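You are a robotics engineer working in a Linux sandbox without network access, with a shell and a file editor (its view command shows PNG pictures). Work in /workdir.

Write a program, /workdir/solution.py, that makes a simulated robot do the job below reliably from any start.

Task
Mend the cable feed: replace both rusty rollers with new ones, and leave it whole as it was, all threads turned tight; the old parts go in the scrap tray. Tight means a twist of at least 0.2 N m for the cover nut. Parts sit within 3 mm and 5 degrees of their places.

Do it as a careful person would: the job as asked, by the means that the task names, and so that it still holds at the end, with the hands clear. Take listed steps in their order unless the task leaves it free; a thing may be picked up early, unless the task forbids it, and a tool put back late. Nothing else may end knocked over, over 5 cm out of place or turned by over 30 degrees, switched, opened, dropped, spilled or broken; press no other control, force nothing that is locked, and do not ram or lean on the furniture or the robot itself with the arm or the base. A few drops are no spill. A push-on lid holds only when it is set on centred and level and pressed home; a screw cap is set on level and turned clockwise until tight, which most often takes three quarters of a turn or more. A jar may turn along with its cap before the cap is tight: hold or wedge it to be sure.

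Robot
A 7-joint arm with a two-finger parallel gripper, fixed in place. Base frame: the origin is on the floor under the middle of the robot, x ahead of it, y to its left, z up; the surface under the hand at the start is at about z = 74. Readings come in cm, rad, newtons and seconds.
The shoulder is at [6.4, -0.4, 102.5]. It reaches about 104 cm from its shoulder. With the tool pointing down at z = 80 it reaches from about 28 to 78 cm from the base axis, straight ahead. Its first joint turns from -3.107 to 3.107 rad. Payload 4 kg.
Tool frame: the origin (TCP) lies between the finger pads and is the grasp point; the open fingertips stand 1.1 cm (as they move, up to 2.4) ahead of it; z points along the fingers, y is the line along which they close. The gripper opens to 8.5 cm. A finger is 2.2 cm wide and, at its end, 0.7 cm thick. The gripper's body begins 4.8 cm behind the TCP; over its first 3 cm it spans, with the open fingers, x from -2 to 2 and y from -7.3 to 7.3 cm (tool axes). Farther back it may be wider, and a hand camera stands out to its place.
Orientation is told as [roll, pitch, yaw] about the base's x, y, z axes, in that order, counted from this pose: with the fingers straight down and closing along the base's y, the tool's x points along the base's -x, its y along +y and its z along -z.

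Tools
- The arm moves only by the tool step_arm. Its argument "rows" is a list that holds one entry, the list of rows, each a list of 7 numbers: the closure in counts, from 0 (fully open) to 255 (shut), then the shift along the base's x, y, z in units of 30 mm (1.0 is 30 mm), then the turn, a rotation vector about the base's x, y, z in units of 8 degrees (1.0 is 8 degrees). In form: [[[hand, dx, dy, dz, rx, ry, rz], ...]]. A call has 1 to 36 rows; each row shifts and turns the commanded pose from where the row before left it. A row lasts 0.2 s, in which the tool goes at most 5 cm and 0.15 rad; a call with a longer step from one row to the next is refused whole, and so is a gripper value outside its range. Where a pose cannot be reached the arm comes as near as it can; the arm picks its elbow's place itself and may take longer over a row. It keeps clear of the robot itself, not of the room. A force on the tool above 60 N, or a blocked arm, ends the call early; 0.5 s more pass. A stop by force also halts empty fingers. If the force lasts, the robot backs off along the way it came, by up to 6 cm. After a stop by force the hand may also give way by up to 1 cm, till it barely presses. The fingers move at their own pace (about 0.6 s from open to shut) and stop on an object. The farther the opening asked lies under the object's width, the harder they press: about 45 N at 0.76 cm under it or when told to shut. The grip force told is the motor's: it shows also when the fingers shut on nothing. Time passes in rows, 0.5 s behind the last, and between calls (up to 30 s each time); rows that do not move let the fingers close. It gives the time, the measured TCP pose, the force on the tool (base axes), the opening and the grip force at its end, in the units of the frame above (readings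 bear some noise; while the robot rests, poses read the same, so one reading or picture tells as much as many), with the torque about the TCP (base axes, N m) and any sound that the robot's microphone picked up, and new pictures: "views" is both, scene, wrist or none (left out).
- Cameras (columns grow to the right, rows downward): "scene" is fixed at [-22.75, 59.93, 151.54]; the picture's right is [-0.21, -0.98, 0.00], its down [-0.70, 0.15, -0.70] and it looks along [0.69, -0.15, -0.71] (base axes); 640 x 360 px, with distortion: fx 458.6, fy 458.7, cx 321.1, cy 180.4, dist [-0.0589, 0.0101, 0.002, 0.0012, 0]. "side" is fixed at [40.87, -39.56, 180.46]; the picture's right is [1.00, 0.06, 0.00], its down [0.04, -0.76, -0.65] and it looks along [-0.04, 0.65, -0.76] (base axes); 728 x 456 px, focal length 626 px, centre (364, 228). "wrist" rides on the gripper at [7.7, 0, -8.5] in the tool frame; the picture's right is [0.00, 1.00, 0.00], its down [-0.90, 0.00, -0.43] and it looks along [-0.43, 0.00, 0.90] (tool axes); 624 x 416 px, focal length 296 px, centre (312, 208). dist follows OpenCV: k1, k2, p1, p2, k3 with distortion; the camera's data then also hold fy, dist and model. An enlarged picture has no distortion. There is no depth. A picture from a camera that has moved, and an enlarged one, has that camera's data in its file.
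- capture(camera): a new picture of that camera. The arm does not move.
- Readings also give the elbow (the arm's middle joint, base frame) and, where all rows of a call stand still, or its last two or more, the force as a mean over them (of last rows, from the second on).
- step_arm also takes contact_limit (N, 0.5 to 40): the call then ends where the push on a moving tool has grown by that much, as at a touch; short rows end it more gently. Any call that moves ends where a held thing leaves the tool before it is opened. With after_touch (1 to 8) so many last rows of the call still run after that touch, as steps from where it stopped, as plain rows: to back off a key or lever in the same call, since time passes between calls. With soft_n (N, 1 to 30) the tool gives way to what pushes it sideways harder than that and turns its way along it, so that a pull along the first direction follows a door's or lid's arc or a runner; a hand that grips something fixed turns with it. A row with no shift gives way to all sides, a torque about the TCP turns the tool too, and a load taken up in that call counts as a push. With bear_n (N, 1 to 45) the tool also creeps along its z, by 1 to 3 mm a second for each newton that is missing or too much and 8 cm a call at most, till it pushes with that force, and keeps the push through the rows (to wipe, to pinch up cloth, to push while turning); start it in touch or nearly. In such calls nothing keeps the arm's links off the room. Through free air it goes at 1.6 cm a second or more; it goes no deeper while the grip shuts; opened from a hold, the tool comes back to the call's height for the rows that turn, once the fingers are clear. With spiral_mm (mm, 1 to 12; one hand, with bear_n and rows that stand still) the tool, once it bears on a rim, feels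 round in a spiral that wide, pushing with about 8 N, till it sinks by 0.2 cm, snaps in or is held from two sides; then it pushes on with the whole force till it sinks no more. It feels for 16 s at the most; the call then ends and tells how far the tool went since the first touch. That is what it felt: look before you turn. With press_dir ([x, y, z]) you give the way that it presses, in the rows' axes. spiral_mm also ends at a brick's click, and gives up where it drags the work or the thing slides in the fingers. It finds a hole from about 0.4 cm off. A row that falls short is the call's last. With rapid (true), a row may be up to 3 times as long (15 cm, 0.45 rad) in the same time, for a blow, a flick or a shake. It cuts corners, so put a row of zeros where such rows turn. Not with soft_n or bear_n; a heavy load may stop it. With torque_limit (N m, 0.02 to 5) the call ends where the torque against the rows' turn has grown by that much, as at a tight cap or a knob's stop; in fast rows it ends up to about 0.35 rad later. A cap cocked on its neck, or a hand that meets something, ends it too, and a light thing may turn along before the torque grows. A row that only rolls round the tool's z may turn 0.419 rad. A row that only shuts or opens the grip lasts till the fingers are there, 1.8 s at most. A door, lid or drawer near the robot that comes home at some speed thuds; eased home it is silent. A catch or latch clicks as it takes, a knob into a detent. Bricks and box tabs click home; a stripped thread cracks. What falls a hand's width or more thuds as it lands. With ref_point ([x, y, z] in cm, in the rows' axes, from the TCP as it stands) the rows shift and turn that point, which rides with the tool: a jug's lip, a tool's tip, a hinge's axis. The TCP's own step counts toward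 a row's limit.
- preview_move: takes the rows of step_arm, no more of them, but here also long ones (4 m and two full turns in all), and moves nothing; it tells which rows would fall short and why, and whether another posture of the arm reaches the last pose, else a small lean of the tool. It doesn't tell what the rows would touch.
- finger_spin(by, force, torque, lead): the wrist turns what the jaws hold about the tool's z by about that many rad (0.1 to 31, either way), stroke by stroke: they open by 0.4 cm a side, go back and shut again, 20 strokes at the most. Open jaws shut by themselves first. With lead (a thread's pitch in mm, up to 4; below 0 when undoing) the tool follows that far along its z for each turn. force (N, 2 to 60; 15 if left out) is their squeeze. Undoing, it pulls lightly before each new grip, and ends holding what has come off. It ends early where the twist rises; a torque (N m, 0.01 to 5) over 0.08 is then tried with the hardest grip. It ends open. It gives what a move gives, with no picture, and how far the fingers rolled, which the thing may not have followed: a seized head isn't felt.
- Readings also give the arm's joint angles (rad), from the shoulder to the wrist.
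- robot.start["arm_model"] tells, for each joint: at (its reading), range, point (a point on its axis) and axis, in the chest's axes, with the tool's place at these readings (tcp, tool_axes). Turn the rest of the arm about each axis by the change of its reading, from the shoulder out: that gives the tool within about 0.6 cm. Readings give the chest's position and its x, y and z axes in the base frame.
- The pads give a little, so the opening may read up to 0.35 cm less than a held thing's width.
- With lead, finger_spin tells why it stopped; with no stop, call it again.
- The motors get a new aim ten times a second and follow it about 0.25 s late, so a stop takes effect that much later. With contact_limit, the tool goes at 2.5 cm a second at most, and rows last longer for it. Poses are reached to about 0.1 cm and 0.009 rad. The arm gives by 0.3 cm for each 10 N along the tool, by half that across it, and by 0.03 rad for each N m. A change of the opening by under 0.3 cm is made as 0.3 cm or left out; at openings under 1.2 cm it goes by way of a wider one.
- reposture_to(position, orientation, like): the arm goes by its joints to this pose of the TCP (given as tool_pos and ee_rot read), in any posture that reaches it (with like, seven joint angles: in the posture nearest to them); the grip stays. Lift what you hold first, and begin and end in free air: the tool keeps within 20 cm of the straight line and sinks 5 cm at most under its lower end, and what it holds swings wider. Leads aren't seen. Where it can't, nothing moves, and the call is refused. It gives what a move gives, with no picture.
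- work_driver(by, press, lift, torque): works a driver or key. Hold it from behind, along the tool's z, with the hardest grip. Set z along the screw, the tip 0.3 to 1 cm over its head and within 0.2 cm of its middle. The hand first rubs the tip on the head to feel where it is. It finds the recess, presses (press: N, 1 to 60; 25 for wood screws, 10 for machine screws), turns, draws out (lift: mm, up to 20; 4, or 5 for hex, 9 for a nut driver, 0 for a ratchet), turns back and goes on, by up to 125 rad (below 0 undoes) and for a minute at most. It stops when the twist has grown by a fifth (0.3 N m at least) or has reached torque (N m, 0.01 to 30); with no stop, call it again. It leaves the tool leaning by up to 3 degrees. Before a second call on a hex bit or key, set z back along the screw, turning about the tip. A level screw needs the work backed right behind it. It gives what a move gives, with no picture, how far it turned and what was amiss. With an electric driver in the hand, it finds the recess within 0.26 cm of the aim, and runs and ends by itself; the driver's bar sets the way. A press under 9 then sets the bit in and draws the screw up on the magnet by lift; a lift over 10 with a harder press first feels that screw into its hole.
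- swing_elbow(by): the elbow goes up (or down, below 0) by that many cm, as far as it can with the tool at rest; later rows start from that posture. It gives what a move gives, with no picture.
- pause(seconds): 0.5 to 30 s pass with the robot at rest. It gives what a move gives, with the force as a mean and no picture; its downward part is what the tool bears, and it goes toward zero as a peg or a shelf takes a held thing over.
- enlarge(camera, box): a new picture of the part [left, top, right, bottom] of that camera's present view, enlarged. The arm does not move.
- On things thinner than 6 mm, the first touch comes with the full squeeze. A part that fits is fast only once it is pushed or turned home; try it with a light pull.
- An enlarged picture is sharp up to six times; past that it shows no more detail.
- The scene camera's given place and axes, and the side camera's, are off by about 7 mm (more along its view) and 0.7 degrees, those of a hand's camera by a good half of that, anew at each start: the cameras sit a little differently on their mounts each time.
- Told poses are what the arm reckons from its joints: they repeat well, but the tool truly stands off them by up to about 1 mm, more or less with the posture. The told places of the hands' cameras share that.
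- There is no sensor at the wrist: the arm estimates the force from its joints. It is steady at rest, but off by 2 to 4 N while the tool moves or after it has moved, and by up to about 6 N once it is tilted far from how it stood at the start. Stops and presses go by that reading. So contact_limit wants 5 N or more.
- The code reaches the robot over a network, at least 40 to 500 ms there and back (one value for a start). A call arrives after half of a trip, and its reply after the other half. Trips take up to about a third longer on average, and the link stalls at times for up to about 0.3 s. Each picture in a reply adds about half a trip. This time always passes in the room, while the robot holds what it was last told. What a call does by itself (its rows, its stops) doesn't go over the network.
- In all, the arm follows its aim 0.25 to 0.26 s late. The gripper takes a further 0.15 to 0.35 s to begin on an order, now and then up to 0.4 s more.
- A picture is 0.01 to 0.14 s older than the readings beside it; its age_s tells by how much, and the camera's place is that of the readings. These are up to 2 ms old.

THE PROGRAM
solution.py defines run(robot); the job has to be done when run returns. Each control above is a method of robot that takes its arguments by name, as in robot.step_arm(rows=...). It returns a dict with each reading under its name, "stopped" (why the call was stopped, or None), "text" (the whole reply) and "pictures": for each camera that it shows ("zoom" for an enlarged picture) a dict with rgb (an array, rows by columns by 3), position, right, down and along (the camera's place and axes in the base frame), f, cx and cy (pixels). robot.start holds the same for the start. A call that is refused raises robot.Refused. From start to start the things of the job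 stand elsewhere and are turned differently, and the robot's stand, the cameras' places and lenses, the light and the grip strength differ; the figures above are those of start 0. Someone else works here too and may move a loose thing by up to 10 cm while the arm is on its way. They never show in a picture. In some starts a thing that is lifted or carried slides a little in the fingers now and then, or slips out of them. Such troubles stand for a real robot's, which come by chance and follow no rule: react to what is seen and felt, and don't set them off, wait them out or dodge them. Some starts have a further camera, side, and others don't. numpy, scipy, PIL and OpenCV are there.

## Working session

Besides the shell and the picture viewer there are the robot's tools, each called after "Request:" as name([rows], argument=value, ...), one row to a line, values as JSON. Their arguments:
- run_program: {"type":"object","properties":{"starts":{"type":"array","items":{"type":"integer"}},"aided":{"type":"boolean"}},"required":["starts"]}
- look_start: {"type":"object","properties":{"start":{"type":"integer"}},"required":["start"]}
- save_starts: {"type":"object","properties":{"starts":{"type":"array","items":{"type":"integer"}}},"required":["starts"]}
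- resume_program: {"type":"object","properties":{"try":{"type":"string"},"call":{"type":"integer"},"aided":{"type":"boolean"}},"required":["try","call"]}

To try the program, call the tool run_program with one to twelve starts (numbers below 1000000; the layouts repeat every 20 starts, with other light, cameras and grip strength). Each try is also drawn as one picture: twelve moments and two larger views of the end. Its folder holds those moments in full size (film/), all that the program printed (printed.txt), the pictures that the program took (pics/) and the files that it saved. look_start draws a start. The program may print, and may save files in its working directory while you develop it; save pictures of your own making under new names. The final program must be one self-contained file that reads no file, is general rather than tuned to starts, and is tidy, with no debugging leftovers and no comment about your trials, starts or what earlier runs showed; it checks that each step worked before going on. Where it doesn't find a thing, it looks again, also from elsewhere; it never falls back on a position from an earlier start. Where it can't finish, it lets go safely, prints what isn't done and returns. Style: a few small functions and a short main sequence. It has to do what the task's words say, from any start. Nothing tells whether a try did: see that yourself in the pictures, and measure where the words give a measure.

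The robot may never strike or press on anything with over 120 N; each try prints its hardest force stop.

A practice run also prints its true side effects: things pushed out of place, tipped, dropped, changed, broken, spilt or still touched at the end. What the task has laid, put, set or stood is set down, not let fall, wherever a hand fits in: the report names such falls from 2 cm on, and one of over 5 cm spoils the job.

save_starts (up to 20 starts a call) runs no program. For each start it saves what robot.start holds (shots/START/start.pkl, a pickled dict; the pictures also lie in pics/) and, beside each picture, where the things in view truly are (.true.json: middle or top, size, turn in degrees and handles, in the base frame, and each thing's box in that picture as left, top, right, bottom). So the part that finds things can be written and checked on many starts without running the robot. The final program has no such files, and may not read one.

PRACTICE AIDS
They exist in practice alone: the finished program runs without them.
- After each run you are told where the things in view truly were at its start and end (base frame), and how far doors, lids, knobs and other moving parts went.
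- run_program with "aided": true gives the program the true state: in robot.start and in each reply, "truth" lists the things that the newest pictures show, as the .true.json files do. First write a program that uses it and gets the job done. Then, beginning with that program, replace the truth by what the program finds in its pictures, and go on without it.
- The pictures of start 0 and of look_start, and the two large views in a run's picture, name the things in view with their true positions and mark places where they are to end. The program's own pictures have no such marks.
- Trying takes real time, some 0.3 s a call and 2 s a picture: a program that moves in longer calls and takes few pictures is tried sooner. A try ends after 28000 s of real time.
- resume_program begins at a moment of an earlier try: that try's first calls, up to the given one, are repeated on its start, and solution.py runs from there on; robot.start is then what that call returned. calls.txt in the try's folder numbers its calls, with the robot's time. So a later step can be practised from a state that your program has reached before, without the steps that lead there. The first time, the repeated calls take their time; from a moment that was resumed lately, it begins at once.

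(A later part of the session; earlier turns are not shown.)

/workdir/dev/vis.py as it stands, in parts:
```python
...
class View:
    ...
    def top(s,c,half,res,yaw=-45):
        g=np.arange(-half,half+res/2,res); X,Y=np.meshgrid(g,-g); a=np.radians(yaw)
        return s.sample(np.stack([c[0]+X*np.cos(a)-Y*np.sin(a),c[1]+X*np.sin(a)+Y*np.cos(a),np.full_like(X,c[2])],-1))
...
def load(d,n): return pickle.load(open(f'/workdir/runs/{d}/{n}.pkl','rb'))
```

View /workdir/tmp/m.png

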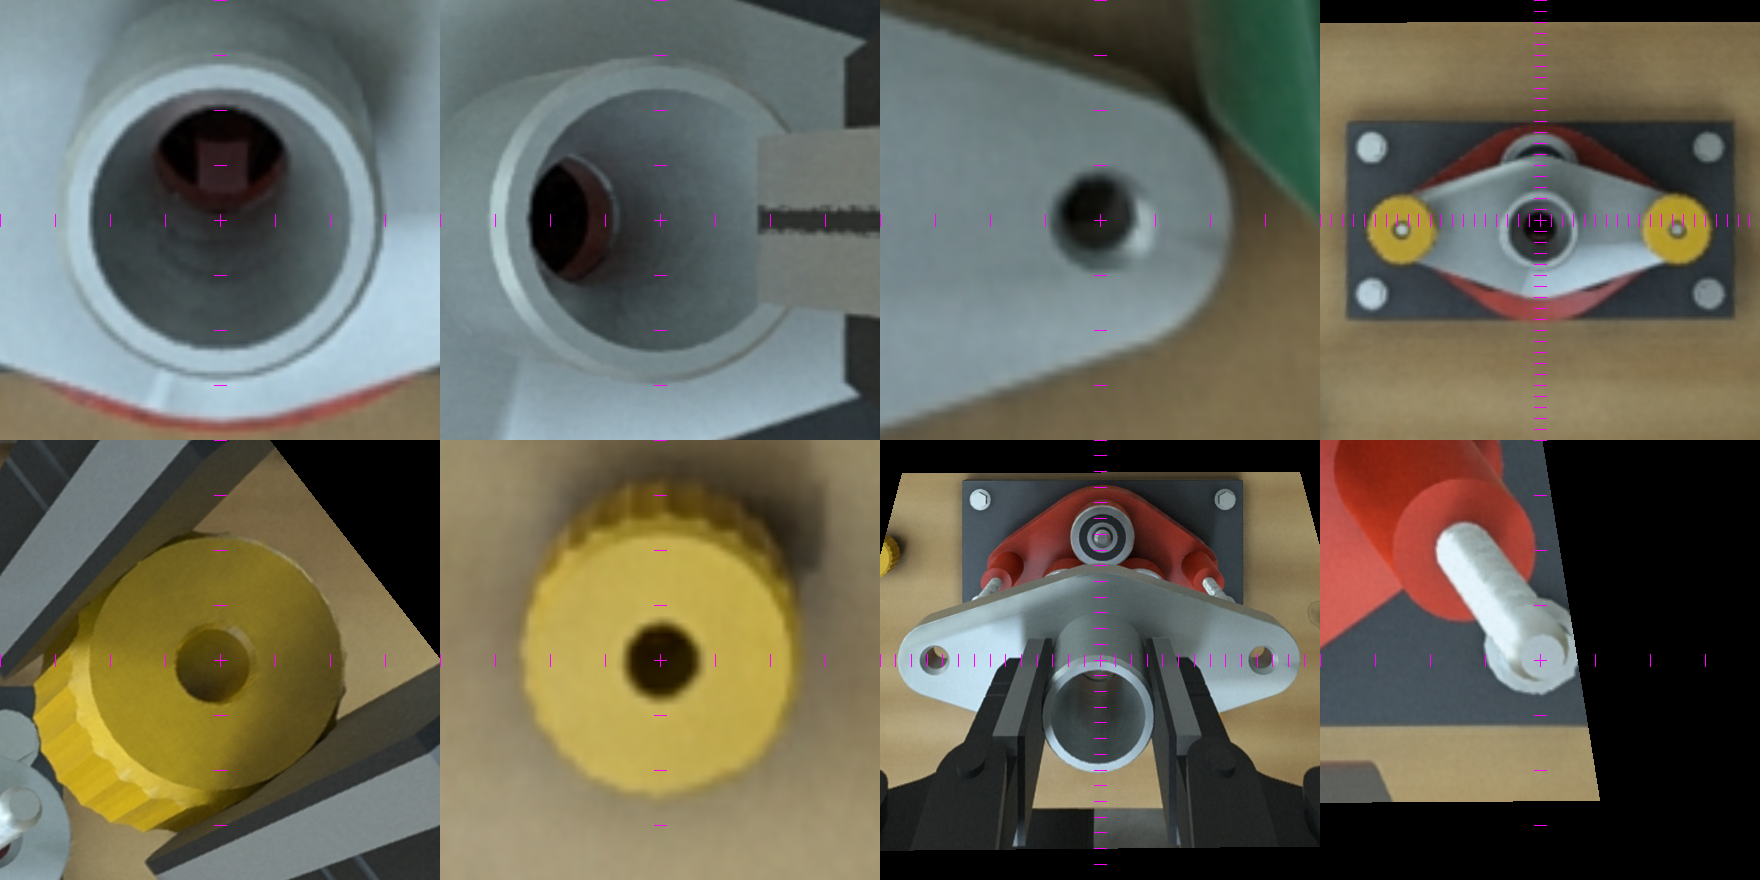

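```bash
cd /workdir/dev; cat > col.py <<'EOF'
from vis import *
import json
def chroma(rgb):
    l=np.log(rgb+4.0); return np.stack([l[...,0]-l[...,1],l[...,1]-l[...,2]],-1)
for cam in ('wrist','scene'):
  for i in range(20):
    s=pickle.load(open(f'../shots/{i}/start.pkl','rb')); v=View(s['pictures'][cam])
    T=json.load(open(f'../shots/{i}/pics/000_scene.true.json'))['things']
    c=np.array([t for t in T if t['name']=='feed cover'][0]['centre'])
    im=v.top([c[0],c[1],77.5],10,0.1); ch=chroma(im); ok=~np.isnan(ch[...,0])
    if ok.mean()<0.5: continue
    ch=ch[ok]; rgb=im[ok]
    wood=(ch[:,0]>0.05)&(ch[:,0]<0.45)&(ch[:,1]>0.15)&(ch[:,1]<0.8)
    w=ch[wood]
    red=ch[ch[:,0]>0.7]; yel=ch[(ch[:,1]>np.median(w[:,1])+0.3)&(ch[:,0]<0.5)]
    f=lambda a:np.percentile(a,[5,50,95],axis=0).T.round(2).tolist() if len(a) else None
    print(cam[0],i,'wood',f(w),'red',len(red),'yel',len(yel),f(yel))
EOF
python3 col.py | tr -d ',' | cut -c1-150
```

```text
w 0 wood [[0.14 0.18 0.22] [0.24 0.35 0.41]] red 2901 yel 1355 [[0.17 0.2 0.25] [0.71 1.11 1.26]]
w 1 wood [[0.13 0.17 0.21] [0.23 0.32 0.38]] red 3048 yel 1364 [[0.17 0.2 0.27] [0.67 1.02 1.39]]
w 2 wood [[0.09 0.19 0.24] [0.19 0.39 0.47]] red 4028 yel 1011 [[0.17 0.2 0.25] [0.73 1.13 1.6]]
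w 4 wood [[0.14 0.21 0.26] [0.22 0.38 0.45]] red 6075 yel 1642 [[0.2 0.23 0.28] [0.72 1.05 1.59]]
w 5 wood [[0.13 0.25 0.29] [0.17 0.39 0.46]] red 4098 yel 1346 [[0.24 0.28 0.33] [0.73 1.08 1.44]]
w 6 wood [[0.17 0.22 0.25] [0.28 0.39 0.44]] red 2068 yel 1463 [[0.2 0.23 0.26] [0.75 1.16 1.41]]
w 7 wood [[0.15 0.23 0.25] [0.21 0.37 0.43]] red 3853 yel 1421 [[0.2 0.23 0.28] [0.71 1.07 1.44]]
w 9 wood [[0.17 0.23 0.26] [0.27 0.39 0.44]] red 2333 yel 1535 [[0.22 0.24 0.27] [0.76 1.22 1.42]]
w 10 wood [[0.16 0.21 0.24] [0.21 0.33 0.38]] red 3577 yel 1393 [[0.19 0.23 0.27] [0.67 1.04 1.28]]
w 11 wood [[0.19 0.25 0.28] [0.24 0.37 0.42]] red 2628 yel 954 [[0.24 0.27 0.37] [0.75 1.15 1.71]]
w 12 wood [[0.11 0.19 0.23] [0.21 0.39 0.5]] red 4477 yel 1750 [[0.18 0.2 0.24] [0.73 1.02 1.32]]
w 13 wood [[0.13 0.21 0.25] [0.19 0.39 0.46]] red 4083 yel 1138 [[0.13 0.17 0.28] [0.73 1.09 1.36]]
w 14 wood [[0.1 0.15 0.19] [0.22 0.34 0.41]] red 3976 yel 1607 [[0.15 0.17 0.22] [0.69 1.06 1.29]]
w 15 wood [[0.12 0.17 0.2] [0.32 0.42 0.47]] red 1617 yel 1413 [[0.15 0.18 0.2] [0.77 1.21 1.49]]
w 16 wood [[0.11 0.16 0.2] [0.24 0.37 0.43]] red 3491 yel 1650 [[0.15 0.18 0.22] [0.71 1.07 1.3]]
w 17 wood [[0.13 0.16 0.19] [0.21 0.29 0.35]] red 2912 yel 1416 [[0.15 0.17 0.23] [0.66 1.06 1.25]]
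w 18 wood [[0.16 0.22 0.26] [0.23 0.34 0.41]] red 3619 yel 978 [[0.22 0.25 0.32] [0.7 1.11 1.64]]
w 19 wood [[0.13 0.19 0.23] [0.2 0.33 0.39]] red 4737 yel 953 [[0.18 0.22 0.3] [0.71 1.14 1.73]]
s 0 wood [[0.15 0.21 0.25] [0.24 0.39 0.45]] red 3594 yel 851 [[0.19 0.22 0.27] [0.73 1.06 1.3]]
s 1 wood [[0.13 0.21 0.26] [0.21 0.38 0.46]] red 4845 yel 1294 [[0.19 0.23 0.27] [0.72 1.05 1.32]]
s 2 wood [[0.14 0.22 0.26] [0.21 0.36 0.47]] red 2391 yel 1191 [[0.21 0.24 0.33] [0.68 0.85 1.31]]
s 3 wood [[0.13 0.21 0.25] [0.19 0.34 0.6]] red 5048 yel 1859 [[0.2 0.23 0.26] [0.68 0.96 1.29]]
s 4 wood [[0.14 0.19 0.23] [0.2 0.31 0.5]] red 2378 yel 1346 [[0.18 0.21 0.28] [0.63 0.77 1.25]]
s 5 wood [[0.14 0.22 0.26] [0.21 0.37 0.43]] red 2985 yel 1300 [[0.21 0.24 0.29] [0.7 0.92 1.25]]
s 6 wood [[0.11 0.17 0.21] [0.21 0.35 0.47]] red 2533 yel 1208 [[0.17 0.19 0.24] [0.67 0.8 1.05]]
s 7 wood [[0.14 0.22 0.27] [0.17 0.33 0.52]] red 5524 yel 1161 [[0.22 0.25 0.32] [0.66 0.87 1.36]]
s 8 wood [[0.13 0.22 0.25] [0.23 0.41 0.47]] red 4328 yel 1365 [[0.19 0.22 0.26] [0.74 1.07 1.51]]
s 9 wood [[0.09 0.17 0.21] [0.21 0.37 0.43]] red 4705 yel 1600 [[0.16 0.19 0.23] [0.72 1.04 1.38]]
s 10 wood [[0.14 0.23 0.26] [0.21 0.38 0.45]] red 4041 yel 1569 [[0.2 0.23 0.27] [0.72 1.09 1.35]]
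s 11 wood [[0.12 0.22 0.25] [0.21 0.4 0.47]] red 4260 yel 1541 [[0.19 0.22 0.26] [0.74 1.1 1.37]]
s 12 wood [[0.13 0.2 0.25] [0.19 0.32 0.5]] red 3740 yel 1509 [[0.21 0.24 0.33] [0.65 0.85 1.63]]
s 13 wood [[0.1 0.16 0.19] [0.21 0.35 0.43]] red 2883 yel 1307 [[0.15 0.18 0.23] [0.68 0.86 1.2]]
s 14 wood [[0.11 0.16 0.2] [0.21 0.33 0.41]] red 2969 yel 1323 [[0.16 0.18 0.22] [0.65 0.87 1.13]]
s 15 wood [[0.11 0.18 0.21] [0.21 0.34 0.51]] red 2879 yel 1269 [[0.16 0.19 0.24] [0.66 0.82 1.24]]
s 16 wood [[0.09 0.13 0.2] [0.16 0.24 0.42]] red 3506 yel 775 [[0.15 0.22 0.28] [0.55 0.78 1.19]]
s 17 wood [[0.11 0.18 0.21] [0.2 0.35 0.42]] red 4213 yel 1466 [[0.16 0.19 0.22] [0.69 1.01 1.25]]
s 18 wood [[0.08 0.17 0.23] [0.18 0.33 0.57]] red 5582 yel 1608 [[0.15 0.19 0.22] [0.66 0.92 1.2]]
s 19 wood [[0.12 0.19 0.23] [0.23 0.36 0.43]] red 3713 yel 1615 [[0.16 0.2 0.23] [0.7 1.05 1.33]]
```

```bash
cd /workdir && ls && ls dev runs && cat dev/lib.py && cat dev/vis.py
```

```text
dev
pics
runs
shots
solution.py
start0
tmp
dev:
ba1.py
c1.py
col.py
e1.py
e2.py
e3.py
e4.py
e5.py
e6.py
e7.py
g1.py
lib.py
mont.py
vis.py

runs:
002_start8
003_start8
004_start8
005_start8
006_start28
006_start8
007_start8
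008_start8
009_start8
010_start8
import numpy as np, cv2, pickle
from scipy.spatial.transform import Rotation as Rot
R0=np.diag([-1.,1,-1])
def down(yaw): return Rot.from_euler('z',yaw,degrees=True).as_matrix()@R0
def counts(w): return float(np.clip((8.5-w)/8.5*255,0,255))
def split(total,n,unit):
    return np.diff(np.round(np.outer(np.arange(n+1)/n,total)/unit),axis=0)*unit
class Arm:
    def __init__(s,robot,grip=0,yaw=None):
        s.robot=robot; s.grip=grip; s.n=0; s.yaw=np.degrees(robot.start['ee_rot'][2]) if yaw is None else yaw; s.upd(robot.start,'start')
    def upd(s,r,tag=''):
        s.r=r
        if 'tool_pos' in r:
            s.pos=np.array(r['tool_pos']); s.R=Rot.from_euler('xyz',r['ee_rot']).as_matrix()@R0
            y=np.degrees(r['ee_rot'][2]); s.yaw+=(y-s.yaw+180)%360-180
            extra=[l[:130] for l in r['text'].split('\n') if l.split(':')[0] not in ('time','tool_pos','ee_rot','force','moment','width','finger_force','joint angles','elbow','chest position','chest axes','mean force') and not l.startswith('joints allow')]
            extra=['touch' if 'changed by as much' in l else l for l in extra]
            print(s.n,tag,'t',r['time'],r['tool_pos'],r['ee_rot'],'F',r['force'],'M',r['moment'][2],'w',r['width'],r['finger_force'],*extra)
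        s.n+=1
        return r
    def home(s,pos,yaw):
        b=np.arctan2(pos[1],pos[0]-6); s.yaw=yaw
        s.upd(s.robot.reposture_to(position=list(map(float,pos)),orientation=[0,0,float(np.radians((yaw+180)%360-180))],like=[b,0.3,0,1.55,0,1.3,float(np.radians(yaw)-b+np.pi)]),'home')
    def run(s,rows,tag,**kw):
        for i in range(0,len(rows),36):
            part=rows[i:i+36]; y0=s.yaw
            r=s.robot.step_arm(rows=[part],**kw)
            s.yaw+=sum(w[6] for w in part)*8*(0.5 if r['stopped'] else 1)
            s.upd(r,tag)
            if 'out of reach' in r['text']: raise SystemError(r['text'])
            if r['stopped']: break
        return r
    def rel(s,d,rv=(0,0,0),n=1,tag='rel',rest=0,**kw):
        rows=np.c_[np.full(n,s.grip),split(d,n,0.01)/3,np.degrees(split(rv,n,0.001))/8].tolist()
        return s.run(rows+[[s.grip,0,0,0,0,0,0]]*rest,tag,**kw)
    def move(s,pos,yaw=None,step=4.0,tag='move',**kw):
        yaw=s.yaw if yaw is None else yaw
        d=np.array(pos,float)-s.pos; dy=np.radians(yaw-s.yaw)
        tilt=Rot.from_matrix(down(s.yaw)@s.R.T).as_rotvec()
        n=int(max(1,np.ceil(np.linalg.norm(d)/step),np.ceil(abs(dy)/0.14)))
        rv=split([0,0,dy],n,0.001); rv[0,:2]=tilt[:2]
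        rows=np.c_[np.full(n,s.grip),split(d,n,0.01)/3,np.degrees(rv)/8].tolist()
        return s.run(rows,tag,**kw)
    def fine(s,pos,yaw=None):
        s.move(pos,yaw)
        for i in range(3):
            d=np.array(pos)-s.pos
            if np.abs(d).max()<0.025: break
            s.rel(d,rest=1,tag='fine')
        print('   err',(s.pos-pos).round(2))
    def roll(s,dy,dz=0,rate=23,tag='roll',**kw):
        return s.rel([0,0,dz],[0,0,np.radians(dy)],int(np.ceil(abs(dy)/rate)),tag,**kw)
    def hand(s,c,n=1,**kw):
        s.grip=c
        return s.run([[c,0,0,0,0,0,0]]*n,'hand %.0f'%c,**kw)
    def shot(s,name,box=None,cam='wrist'):
        if box is None: r=s.run([[s.grip,0,0,0,0,0,0]]*2,'shot '+name,views='wrist')
        else: r=s.robot.enlarge(camera=cam,box=box); s.n+=1
        p=r['pictures'][cam if box is None else 'zoom']
        p['tool_pos']=s.pos; p['tool_R']=s.R; p['truth']=r.get('truth'); p['width']=s.r.get('width')
        pickle.dump(p,open(name+'.pkl','wb')); cv2.imwrite(name+'.png',p['rgb'][:,:,::-1])
        return p
def things(r,name): return [np.array(t['centre']) for t in r['truth'] if t['name']==name]
def show(p,name): print('   ',[(t['centre'],t['yaw'],t['tilt']) for t in p['truth'] if t['name']==name])
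import numpy as np, cv2, pickle
from scipy.spatial.transform import Rotation as Rot
from scipy.optimize import least_squares
from scipy.ndimage import map_coordinates, gaussian_filter1d
class View:
    def __init__(s,pic,mount=np.zeros(6)):
        s.pic=pic; s.rgb=pic['rgb'].astype(np.float32)
        C=np.array([pic['right'],pic['down'],pic['along']]).T
        s.pos=pic['position']+C@mount[:3]; s.C=C@Rot.from_rotvec(mount[3:]).as_matrix()
        s.f=pic['f']; s.c=np.array([pic['cx'],pic['cy']])-0.5
    def project(s,P):
        q=(np.asarray(P,float)-s.pos)@s.C
        return q[...,:2]/q[...,2:]*s.f+s.c
    def on_plane(s,px,z):
        px=np.asarray(px,float); d=np.concatenate([(px-s.c)/s.f,np.ones(px.shape[:-1]+(1,))],-1)@s.C.T
        return s.pos+d*((z-s.pos[2])/d[...,2:])
    def sample(s,P):
        px=s.project(P).astype(np.float32)
        return cv2.remap(s.rgb,px[...,0],px[...,1],cv2.INTER_LINEAR,borderValue=(np.nan,)*3)
    def top(s,c,half,res,yaw=-45):
        g=np.arange(-half,half+res/2,res); X,Y=np.meshgrid(g,-g); a=np.radians(yaw)
        return s.sample(np.stack([c[0]+X*np.cos(a)-Y*np.sin(a),c[1]+X*np.sin(a)+Y*np.cos(a),np.full_like(X,c[2])],-1))
def fit_circle(view,c,r,w,span=0.15,n=72,it=3):
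    c=np.array(c,float); a=np.arange(n)*2*np.pi/n; D=np.stack([np.cos(a),np.sin(a),0*a],-1)
    for k in range(it):
        t=np.linspace(r-span,r+span,61)
        S=view.sample(c+D[:,None]*t[None,:,None])
        G=gaussian_filter1d(S,2.0,axis=1,order=1)
        G=np.nan_to_num(G@np.array(w) if w is not None else np.linalg.norm(G,axis=2))
        i=np.argmax(G[:,3:-3],1)+3; j=np.arange(n)
        y0,y1,y2=G[j,i-1],G[j,i],G[j,i+1]
        rr=t[i]+(t[1]-t[0])*np.clip(0.5*(y0-y2)/np.minimum(y0-2*y1+y2,-1e-6),-1,1)
        P=D[:,:2]*rr[:,None]
        s=least_squares(lambda p:np.linalg.norm(P-p[:2],axis=1)-p[2],[0,0,r],loss='cauchy',f_scale=0.01)
        c[:2]+=s.x[:2]; r=s.x[2]; span*=0.7
    return c,r,np.mean(abs(s.fun)<0.02)
def load(d,n): return pickle.load(open(f'/workdir/runs/{d}/{n}.pkl','rb'))
```

```bash
cd /workdir && cat dev/ba1.py && cat dev/g1.py && cat dev/mont.py && cat dev/e7.py
```

```text
from vis import *
d='007_start8'
obs=[]; ims=[]
N0=np.array([[41.92,35.18,81.65],[49.28,27.82,81.65]])
for i in range(7):
    for nm in ('kz%d'%i,'k%d'%i):
        v=View(load(d,nm))
        for j in range(2):
            px=v.project(N0[j])
            if not(30<px[0]<594 and 30<px[1]<386): continue
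            im=v.top(N0[j],2,0.02); y=np.nan_to_num((im[...,0]+im[...,1])/2-im[...,2])>95
            ys,xs=np.nonzero(cv2.morphologyEx(y.astype(np.uint8),cv2.MORPH_CLOSE,np.ones((3,3))))
            g=np.nan_to_num(im.mean(2)); 
            m=(np.nan_to_num(im[...,2]/im[...,0])>0.8)&(np.hypot(*np.meshgrid(np.arange(201)-xs.mean(),np.arange(201)-ys.mean()))<35)
            if m.sum()<20: continue
            ys,xs=np.nonzero(m); off=np.array([xs.mean()-100,100-ys.mean()])*0.02
            c=N0[j]+[(off[0]+off[1])/2**.5,(-off[0]+off[1])/2**.5,0]
            c,r,q=fit_circle(v,c,0.36,[1,1,-1.5],0.12)
            if nm[1]=='z': ims.append(np.nan_to_num(v.top(c,1.6,0.012))[...,::-1])
            print(nm,j,c.round(3),round(r,3),round(q,2))
            if q>0.6: obs.append((v.pic,j,v.project(c),r))
def res(p,pr=True):
    out=[]
    for pic,j,px,r in obs:
        out+=list((View(pic,p[:6]).on_plane(px,81.65)[:2]-p[6+2*j:8+2*j]))
    return np.array(out+list(p[:3]/0.4*0.02)+list(p[3:6]/0.007*0.02))
s=least_squares(res,np.r_[np.zeros(6),N0[:,:2].ravel()])
print(s.x.round(4),np.linalg.norm(s.x[6:8]-s.x[8:10])); print(s.fun[:-6].reshape(-1,2).round(3).tolist())
np.save('/workdir/tmp/mount8.npy',s.x)
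cv2.imwrite('/workdir/tmp/m.png',np.vstack([np.hstack(ims[:5]),np.hstack(ims[5:10])]))
from vis import *
m=np.load('/workdir/tmp/mount8.npy'); mount=m[:6]
off=np.array([0.15,-0.035,0])
def V(d,n):
    p=load(d,n); p['position']=p['position']+off; return View(p,mount)
N=m[6:].reshape(2,2)+off[:2]; c=N.mean(0); u=(N[1]-N[0])/np.linalg.norm(N[1]-N[0]); v=np.array([-u[1],u[0]])
print(c,np.degrees(np.arctan2(u[1],u[0])))
uv=lambda p:np.array([(p[:2]-c)@u,(p[:2]-c)@v]).round(3)
P=lambda x,y,z: np.array([*(c+x*u+y*v),z])
w=V('007_start8','openz')
for x,y,W in ((0,2.13,[1,1,1]),(-1.85,-1.07,[1,0,-1]),(1.85,-1.07,[1,0,-1])):
    W=np.array(W)
    for z in (79.0,79.1):
        a=fit_circle(w,P(x,y,z),1.22,W,0.2); b=fit_circle(w,a[0],0.76,-W,0.15); t=fit_circle(w,P(x,y,z+.2),0.26,[0,0,-1],0.12)
        print(z,uv(a[0]),round(a[1],3),a[2],uv(b[0]),round(b[1],3),b[2],'tip',uv(t[0]),round(t[1],3),round(t[2],2))
def tri(obs):
    s=least_squares(lambda p:np.concatenate([w.project(p)-px for w,px in obs]),P(0,0,80)); return s.x,abs(s.fun).max()
# pin tip and roller top heights from several views
for nm,guess,r,W,views in (('pinA',P(-1.85,-1.07,79.25),0.26,[0,0,-1],[('007_start8','openz'),('008_start8','r0_overz'),('008_start8','barez')]),
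   ('rollA',P(-1.85,-1.07,79.05),1.22,[1,0,-1],[('007_start8','openz'),('008_start8','r0_overz')]),
   ('rollB',P(1.85,-1.07,79.05),1.22,[1,0,-1],[('007_start8','openz'),('008_start8','r1_overz'),('008_start8','r0_over')]),
   ('boss',P(0,0,82.4),1.4,None,[('007_start8','kz%d'%i) for i in range(5)])):
    obs=[]
    for d,n in views:
        w=V(d,n); a=fit_circle(w,guess,r,W,0.15); obs.append((w,w.project(a[0]))); print('   ',round(a[1],3),round(a[2],2))
    p,e=tri(obs); print(nm,uv(p),p[2].round(3),e.round(2))
ims=[]
def tile(w,p,half):
    im=np.nan_to_num(w.top(p,half,half/220))[...,::-1].astype(np.uint8).copy()
    for k in np.arange(-int(half*2)/2,half,0.5): 
        x=int(220+k/half*220); cv2.line(im,(x,214),(x,226),(255,0,255),1); cv2.line(im,(214,x),(226,x),(255,0,255),1)
    ims.append(im[:440,:440])
tile(V('007_start8','kz4'),P(0,0,82.4),2); tile(V('007_start8','kz2'),P(0,0,82.4),2)
tile(V('009_start8','c0'),np.array([52,15.25,74.8])+np.r_[5.2*u,0],2); tile(V('007_start8','o1'),P(0,0,74.6),10)
w=V('009_start8','n0_1z'); tile(w,w.pic['tool_pos']-[0,0,1.17],2)
w=V('009_start8','n0_0'); tile(w,np.array([42.75,20.2,75.48]),2)
w=V('009_start8','c1z'); tile(w,w.pic['tool_pos']-[0,0,2.65],7)
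w=V('008_start8','barez'); tile(w,P(5.2,0,81.65),2)
cv2.imwrite('/workdir/tmp/m.png',np.vstack([np.hstack(ims[:4]),np.hstack(ims[4:8])]))
import sys,cv2,numpy as np
d=sys.argv[1]; cols=int(sys.argv[2]); names=sys.argv[3:]
ims=[]
for n in names:
    im=cv2.imread(f'{d}/{n}.png' if not n.endswith('.png') else n if n.startswith('/') or d=='.' else f'{d}/{n}')
    im=cv2.resize(im,(624,416)); cv2.putText(im,n[-24:],(4,16),0,0.5,(0,255,255),1); ims.append(im)
while len(ims)%cols: ims.append(np.zeros_like(ims[0]))
cv2.imwrite('/workdir/tmp/m.png',np.vstack([np.hstack(ims[i:i+cols]) for i in range(0,len(ims),cols)]))
def mz(a):
    r=a.robot.pause(seconds=1.0); print('   M',r['moment'],'F',r['force'],r['ee_rot'][2]); return r
def run(robot):
    a=Arm(robot,grip=156,yaw=-7)
    for tq in (0.25,0.5):
        r=a.upd(robot.finger_spin(by=12,force=30,lead=1.0,torque=tq),'spin')
        a.grip=counts(r['width'])
        show(a.shot('n'),'cover nut'); print(r['joint angles'])
    a.yaw=(a.yaw+320)%360-320
    a.move(a.pos,-100)
    for deg in (-5,-10,-20,-40,-90,5,10,20):
        a.hand(255); mz(a); a.roll(deg,rate=5); mz(a); a.hand(counts(3.3)); mz(a)
        show(a.shot('n'),'cover nut'); a.roll(-deg)
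    print('.'*1500)
```

View /workdir/start0/pics/000_scene.png

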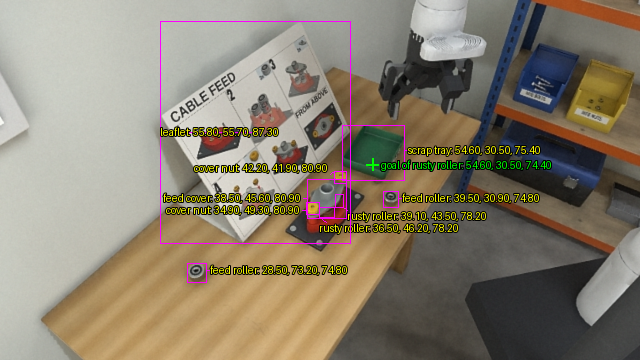

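View /workdir/start0/pics/000_wrist.png

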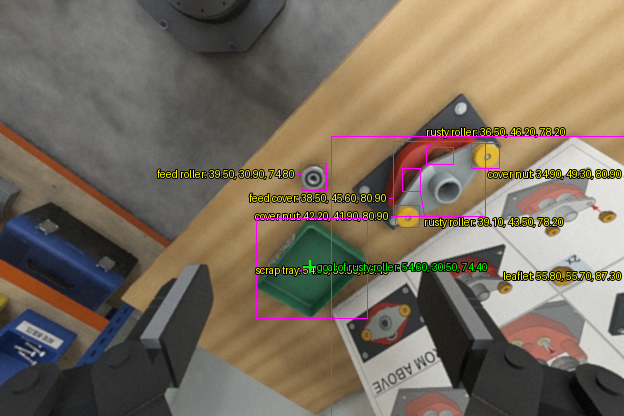

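```bash
cd /workdir && ls runs/007_start8 runs/008_start8 runs/009_start8 | tr '\n' ' ' && python3 dev/mont.py runs/007_start8 3 o1 o2 o3 k0 kz0 k5 n0_held n0_heldz c_heldz && cp tmp/m.png tmp/m1.png && python3 dev/mont.py runs/008_start8 3 r0_over r0_overz r0_heldz t0 t1_after barez s0 i0 i0z && cp tmp/m.png tmp/m2.png
```

```text
runs/007_start8: c_a.pkl c_a.png c_down.pkl c_down.png c_held.pkl c_held.png c_heldz.pkl c_heldz.png calls.txt film film.png k0.pkl k0.png k1.pkl k1.png k2.pkl k2.png k3.pkl k3.png k4.pkl k4.png k5.pkl k5.png k6.pkl k6.png kz0.pkl kz0.png kz1.pkl kz1.png kz2.pkl kz2.png kz3.pkl kz3.png kz4.pkl kz4.png kz5.pkl kz5.png kz6.pkl kz6.png n0_held.pkl n0_held.png n0_heldz.pkl n0_heldz.png n1_held.pkl n1_held.png n1_heldz.pkl n1_heldz.png o1.pkl o1.png o2.pkl o2.png o3.pkl o3.png open.pkl open.png openz.pkl openz.png pics printed.txt solution.py  runs/008_start8: bare.pkl bare.png barez.pkl barez.png calls.txt film film.png i0.pkl i0.png i0_after.pkl i0_after.png i0z.pkl i0z.png i1.pkl i1.png i1_after.pkl i1_after.png i1z.pkl i1z.png pics printed.txt r0_held.pkl r0_held.png r0_heldz.pkl r0_heldz.png r0_over.pkl r0_over.png r0_overz.pkl r0_overz.png r1_held.pkl r1_held.png r1_heldz.pkl r1_heldz.png r1_over.pkl r1_over.png r1_overz.pkl r1_overz.png s0.pkl s0.png s1.pkl s1.png solution.py t0.pkl t0.png t0_after.pkl t0_after.png t1.pkl t1.png t1_after.pkl t1_after.png  runs/009_start8: c0.pkl c0.png c1.pkl c1.png c1z.pkl c1z.png c2.pkl c2.png calls.txt film film.png n0_0.pkl n0_0.png n0_1.pkl n0_1.png n0_1z.pkl n0_1z.png n0_2.pkl n0_2.png n0_3.pkl n0_3.png n0_4.pkl n0_4.png n1_0.pkl n1_0.png n1_1.pkl n1_1.png n1_1z.pkl n1_1z.png n1_2.pkl n1_2.png n1_3.pkl n1_3.png pics printed.txt solution.py 
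```

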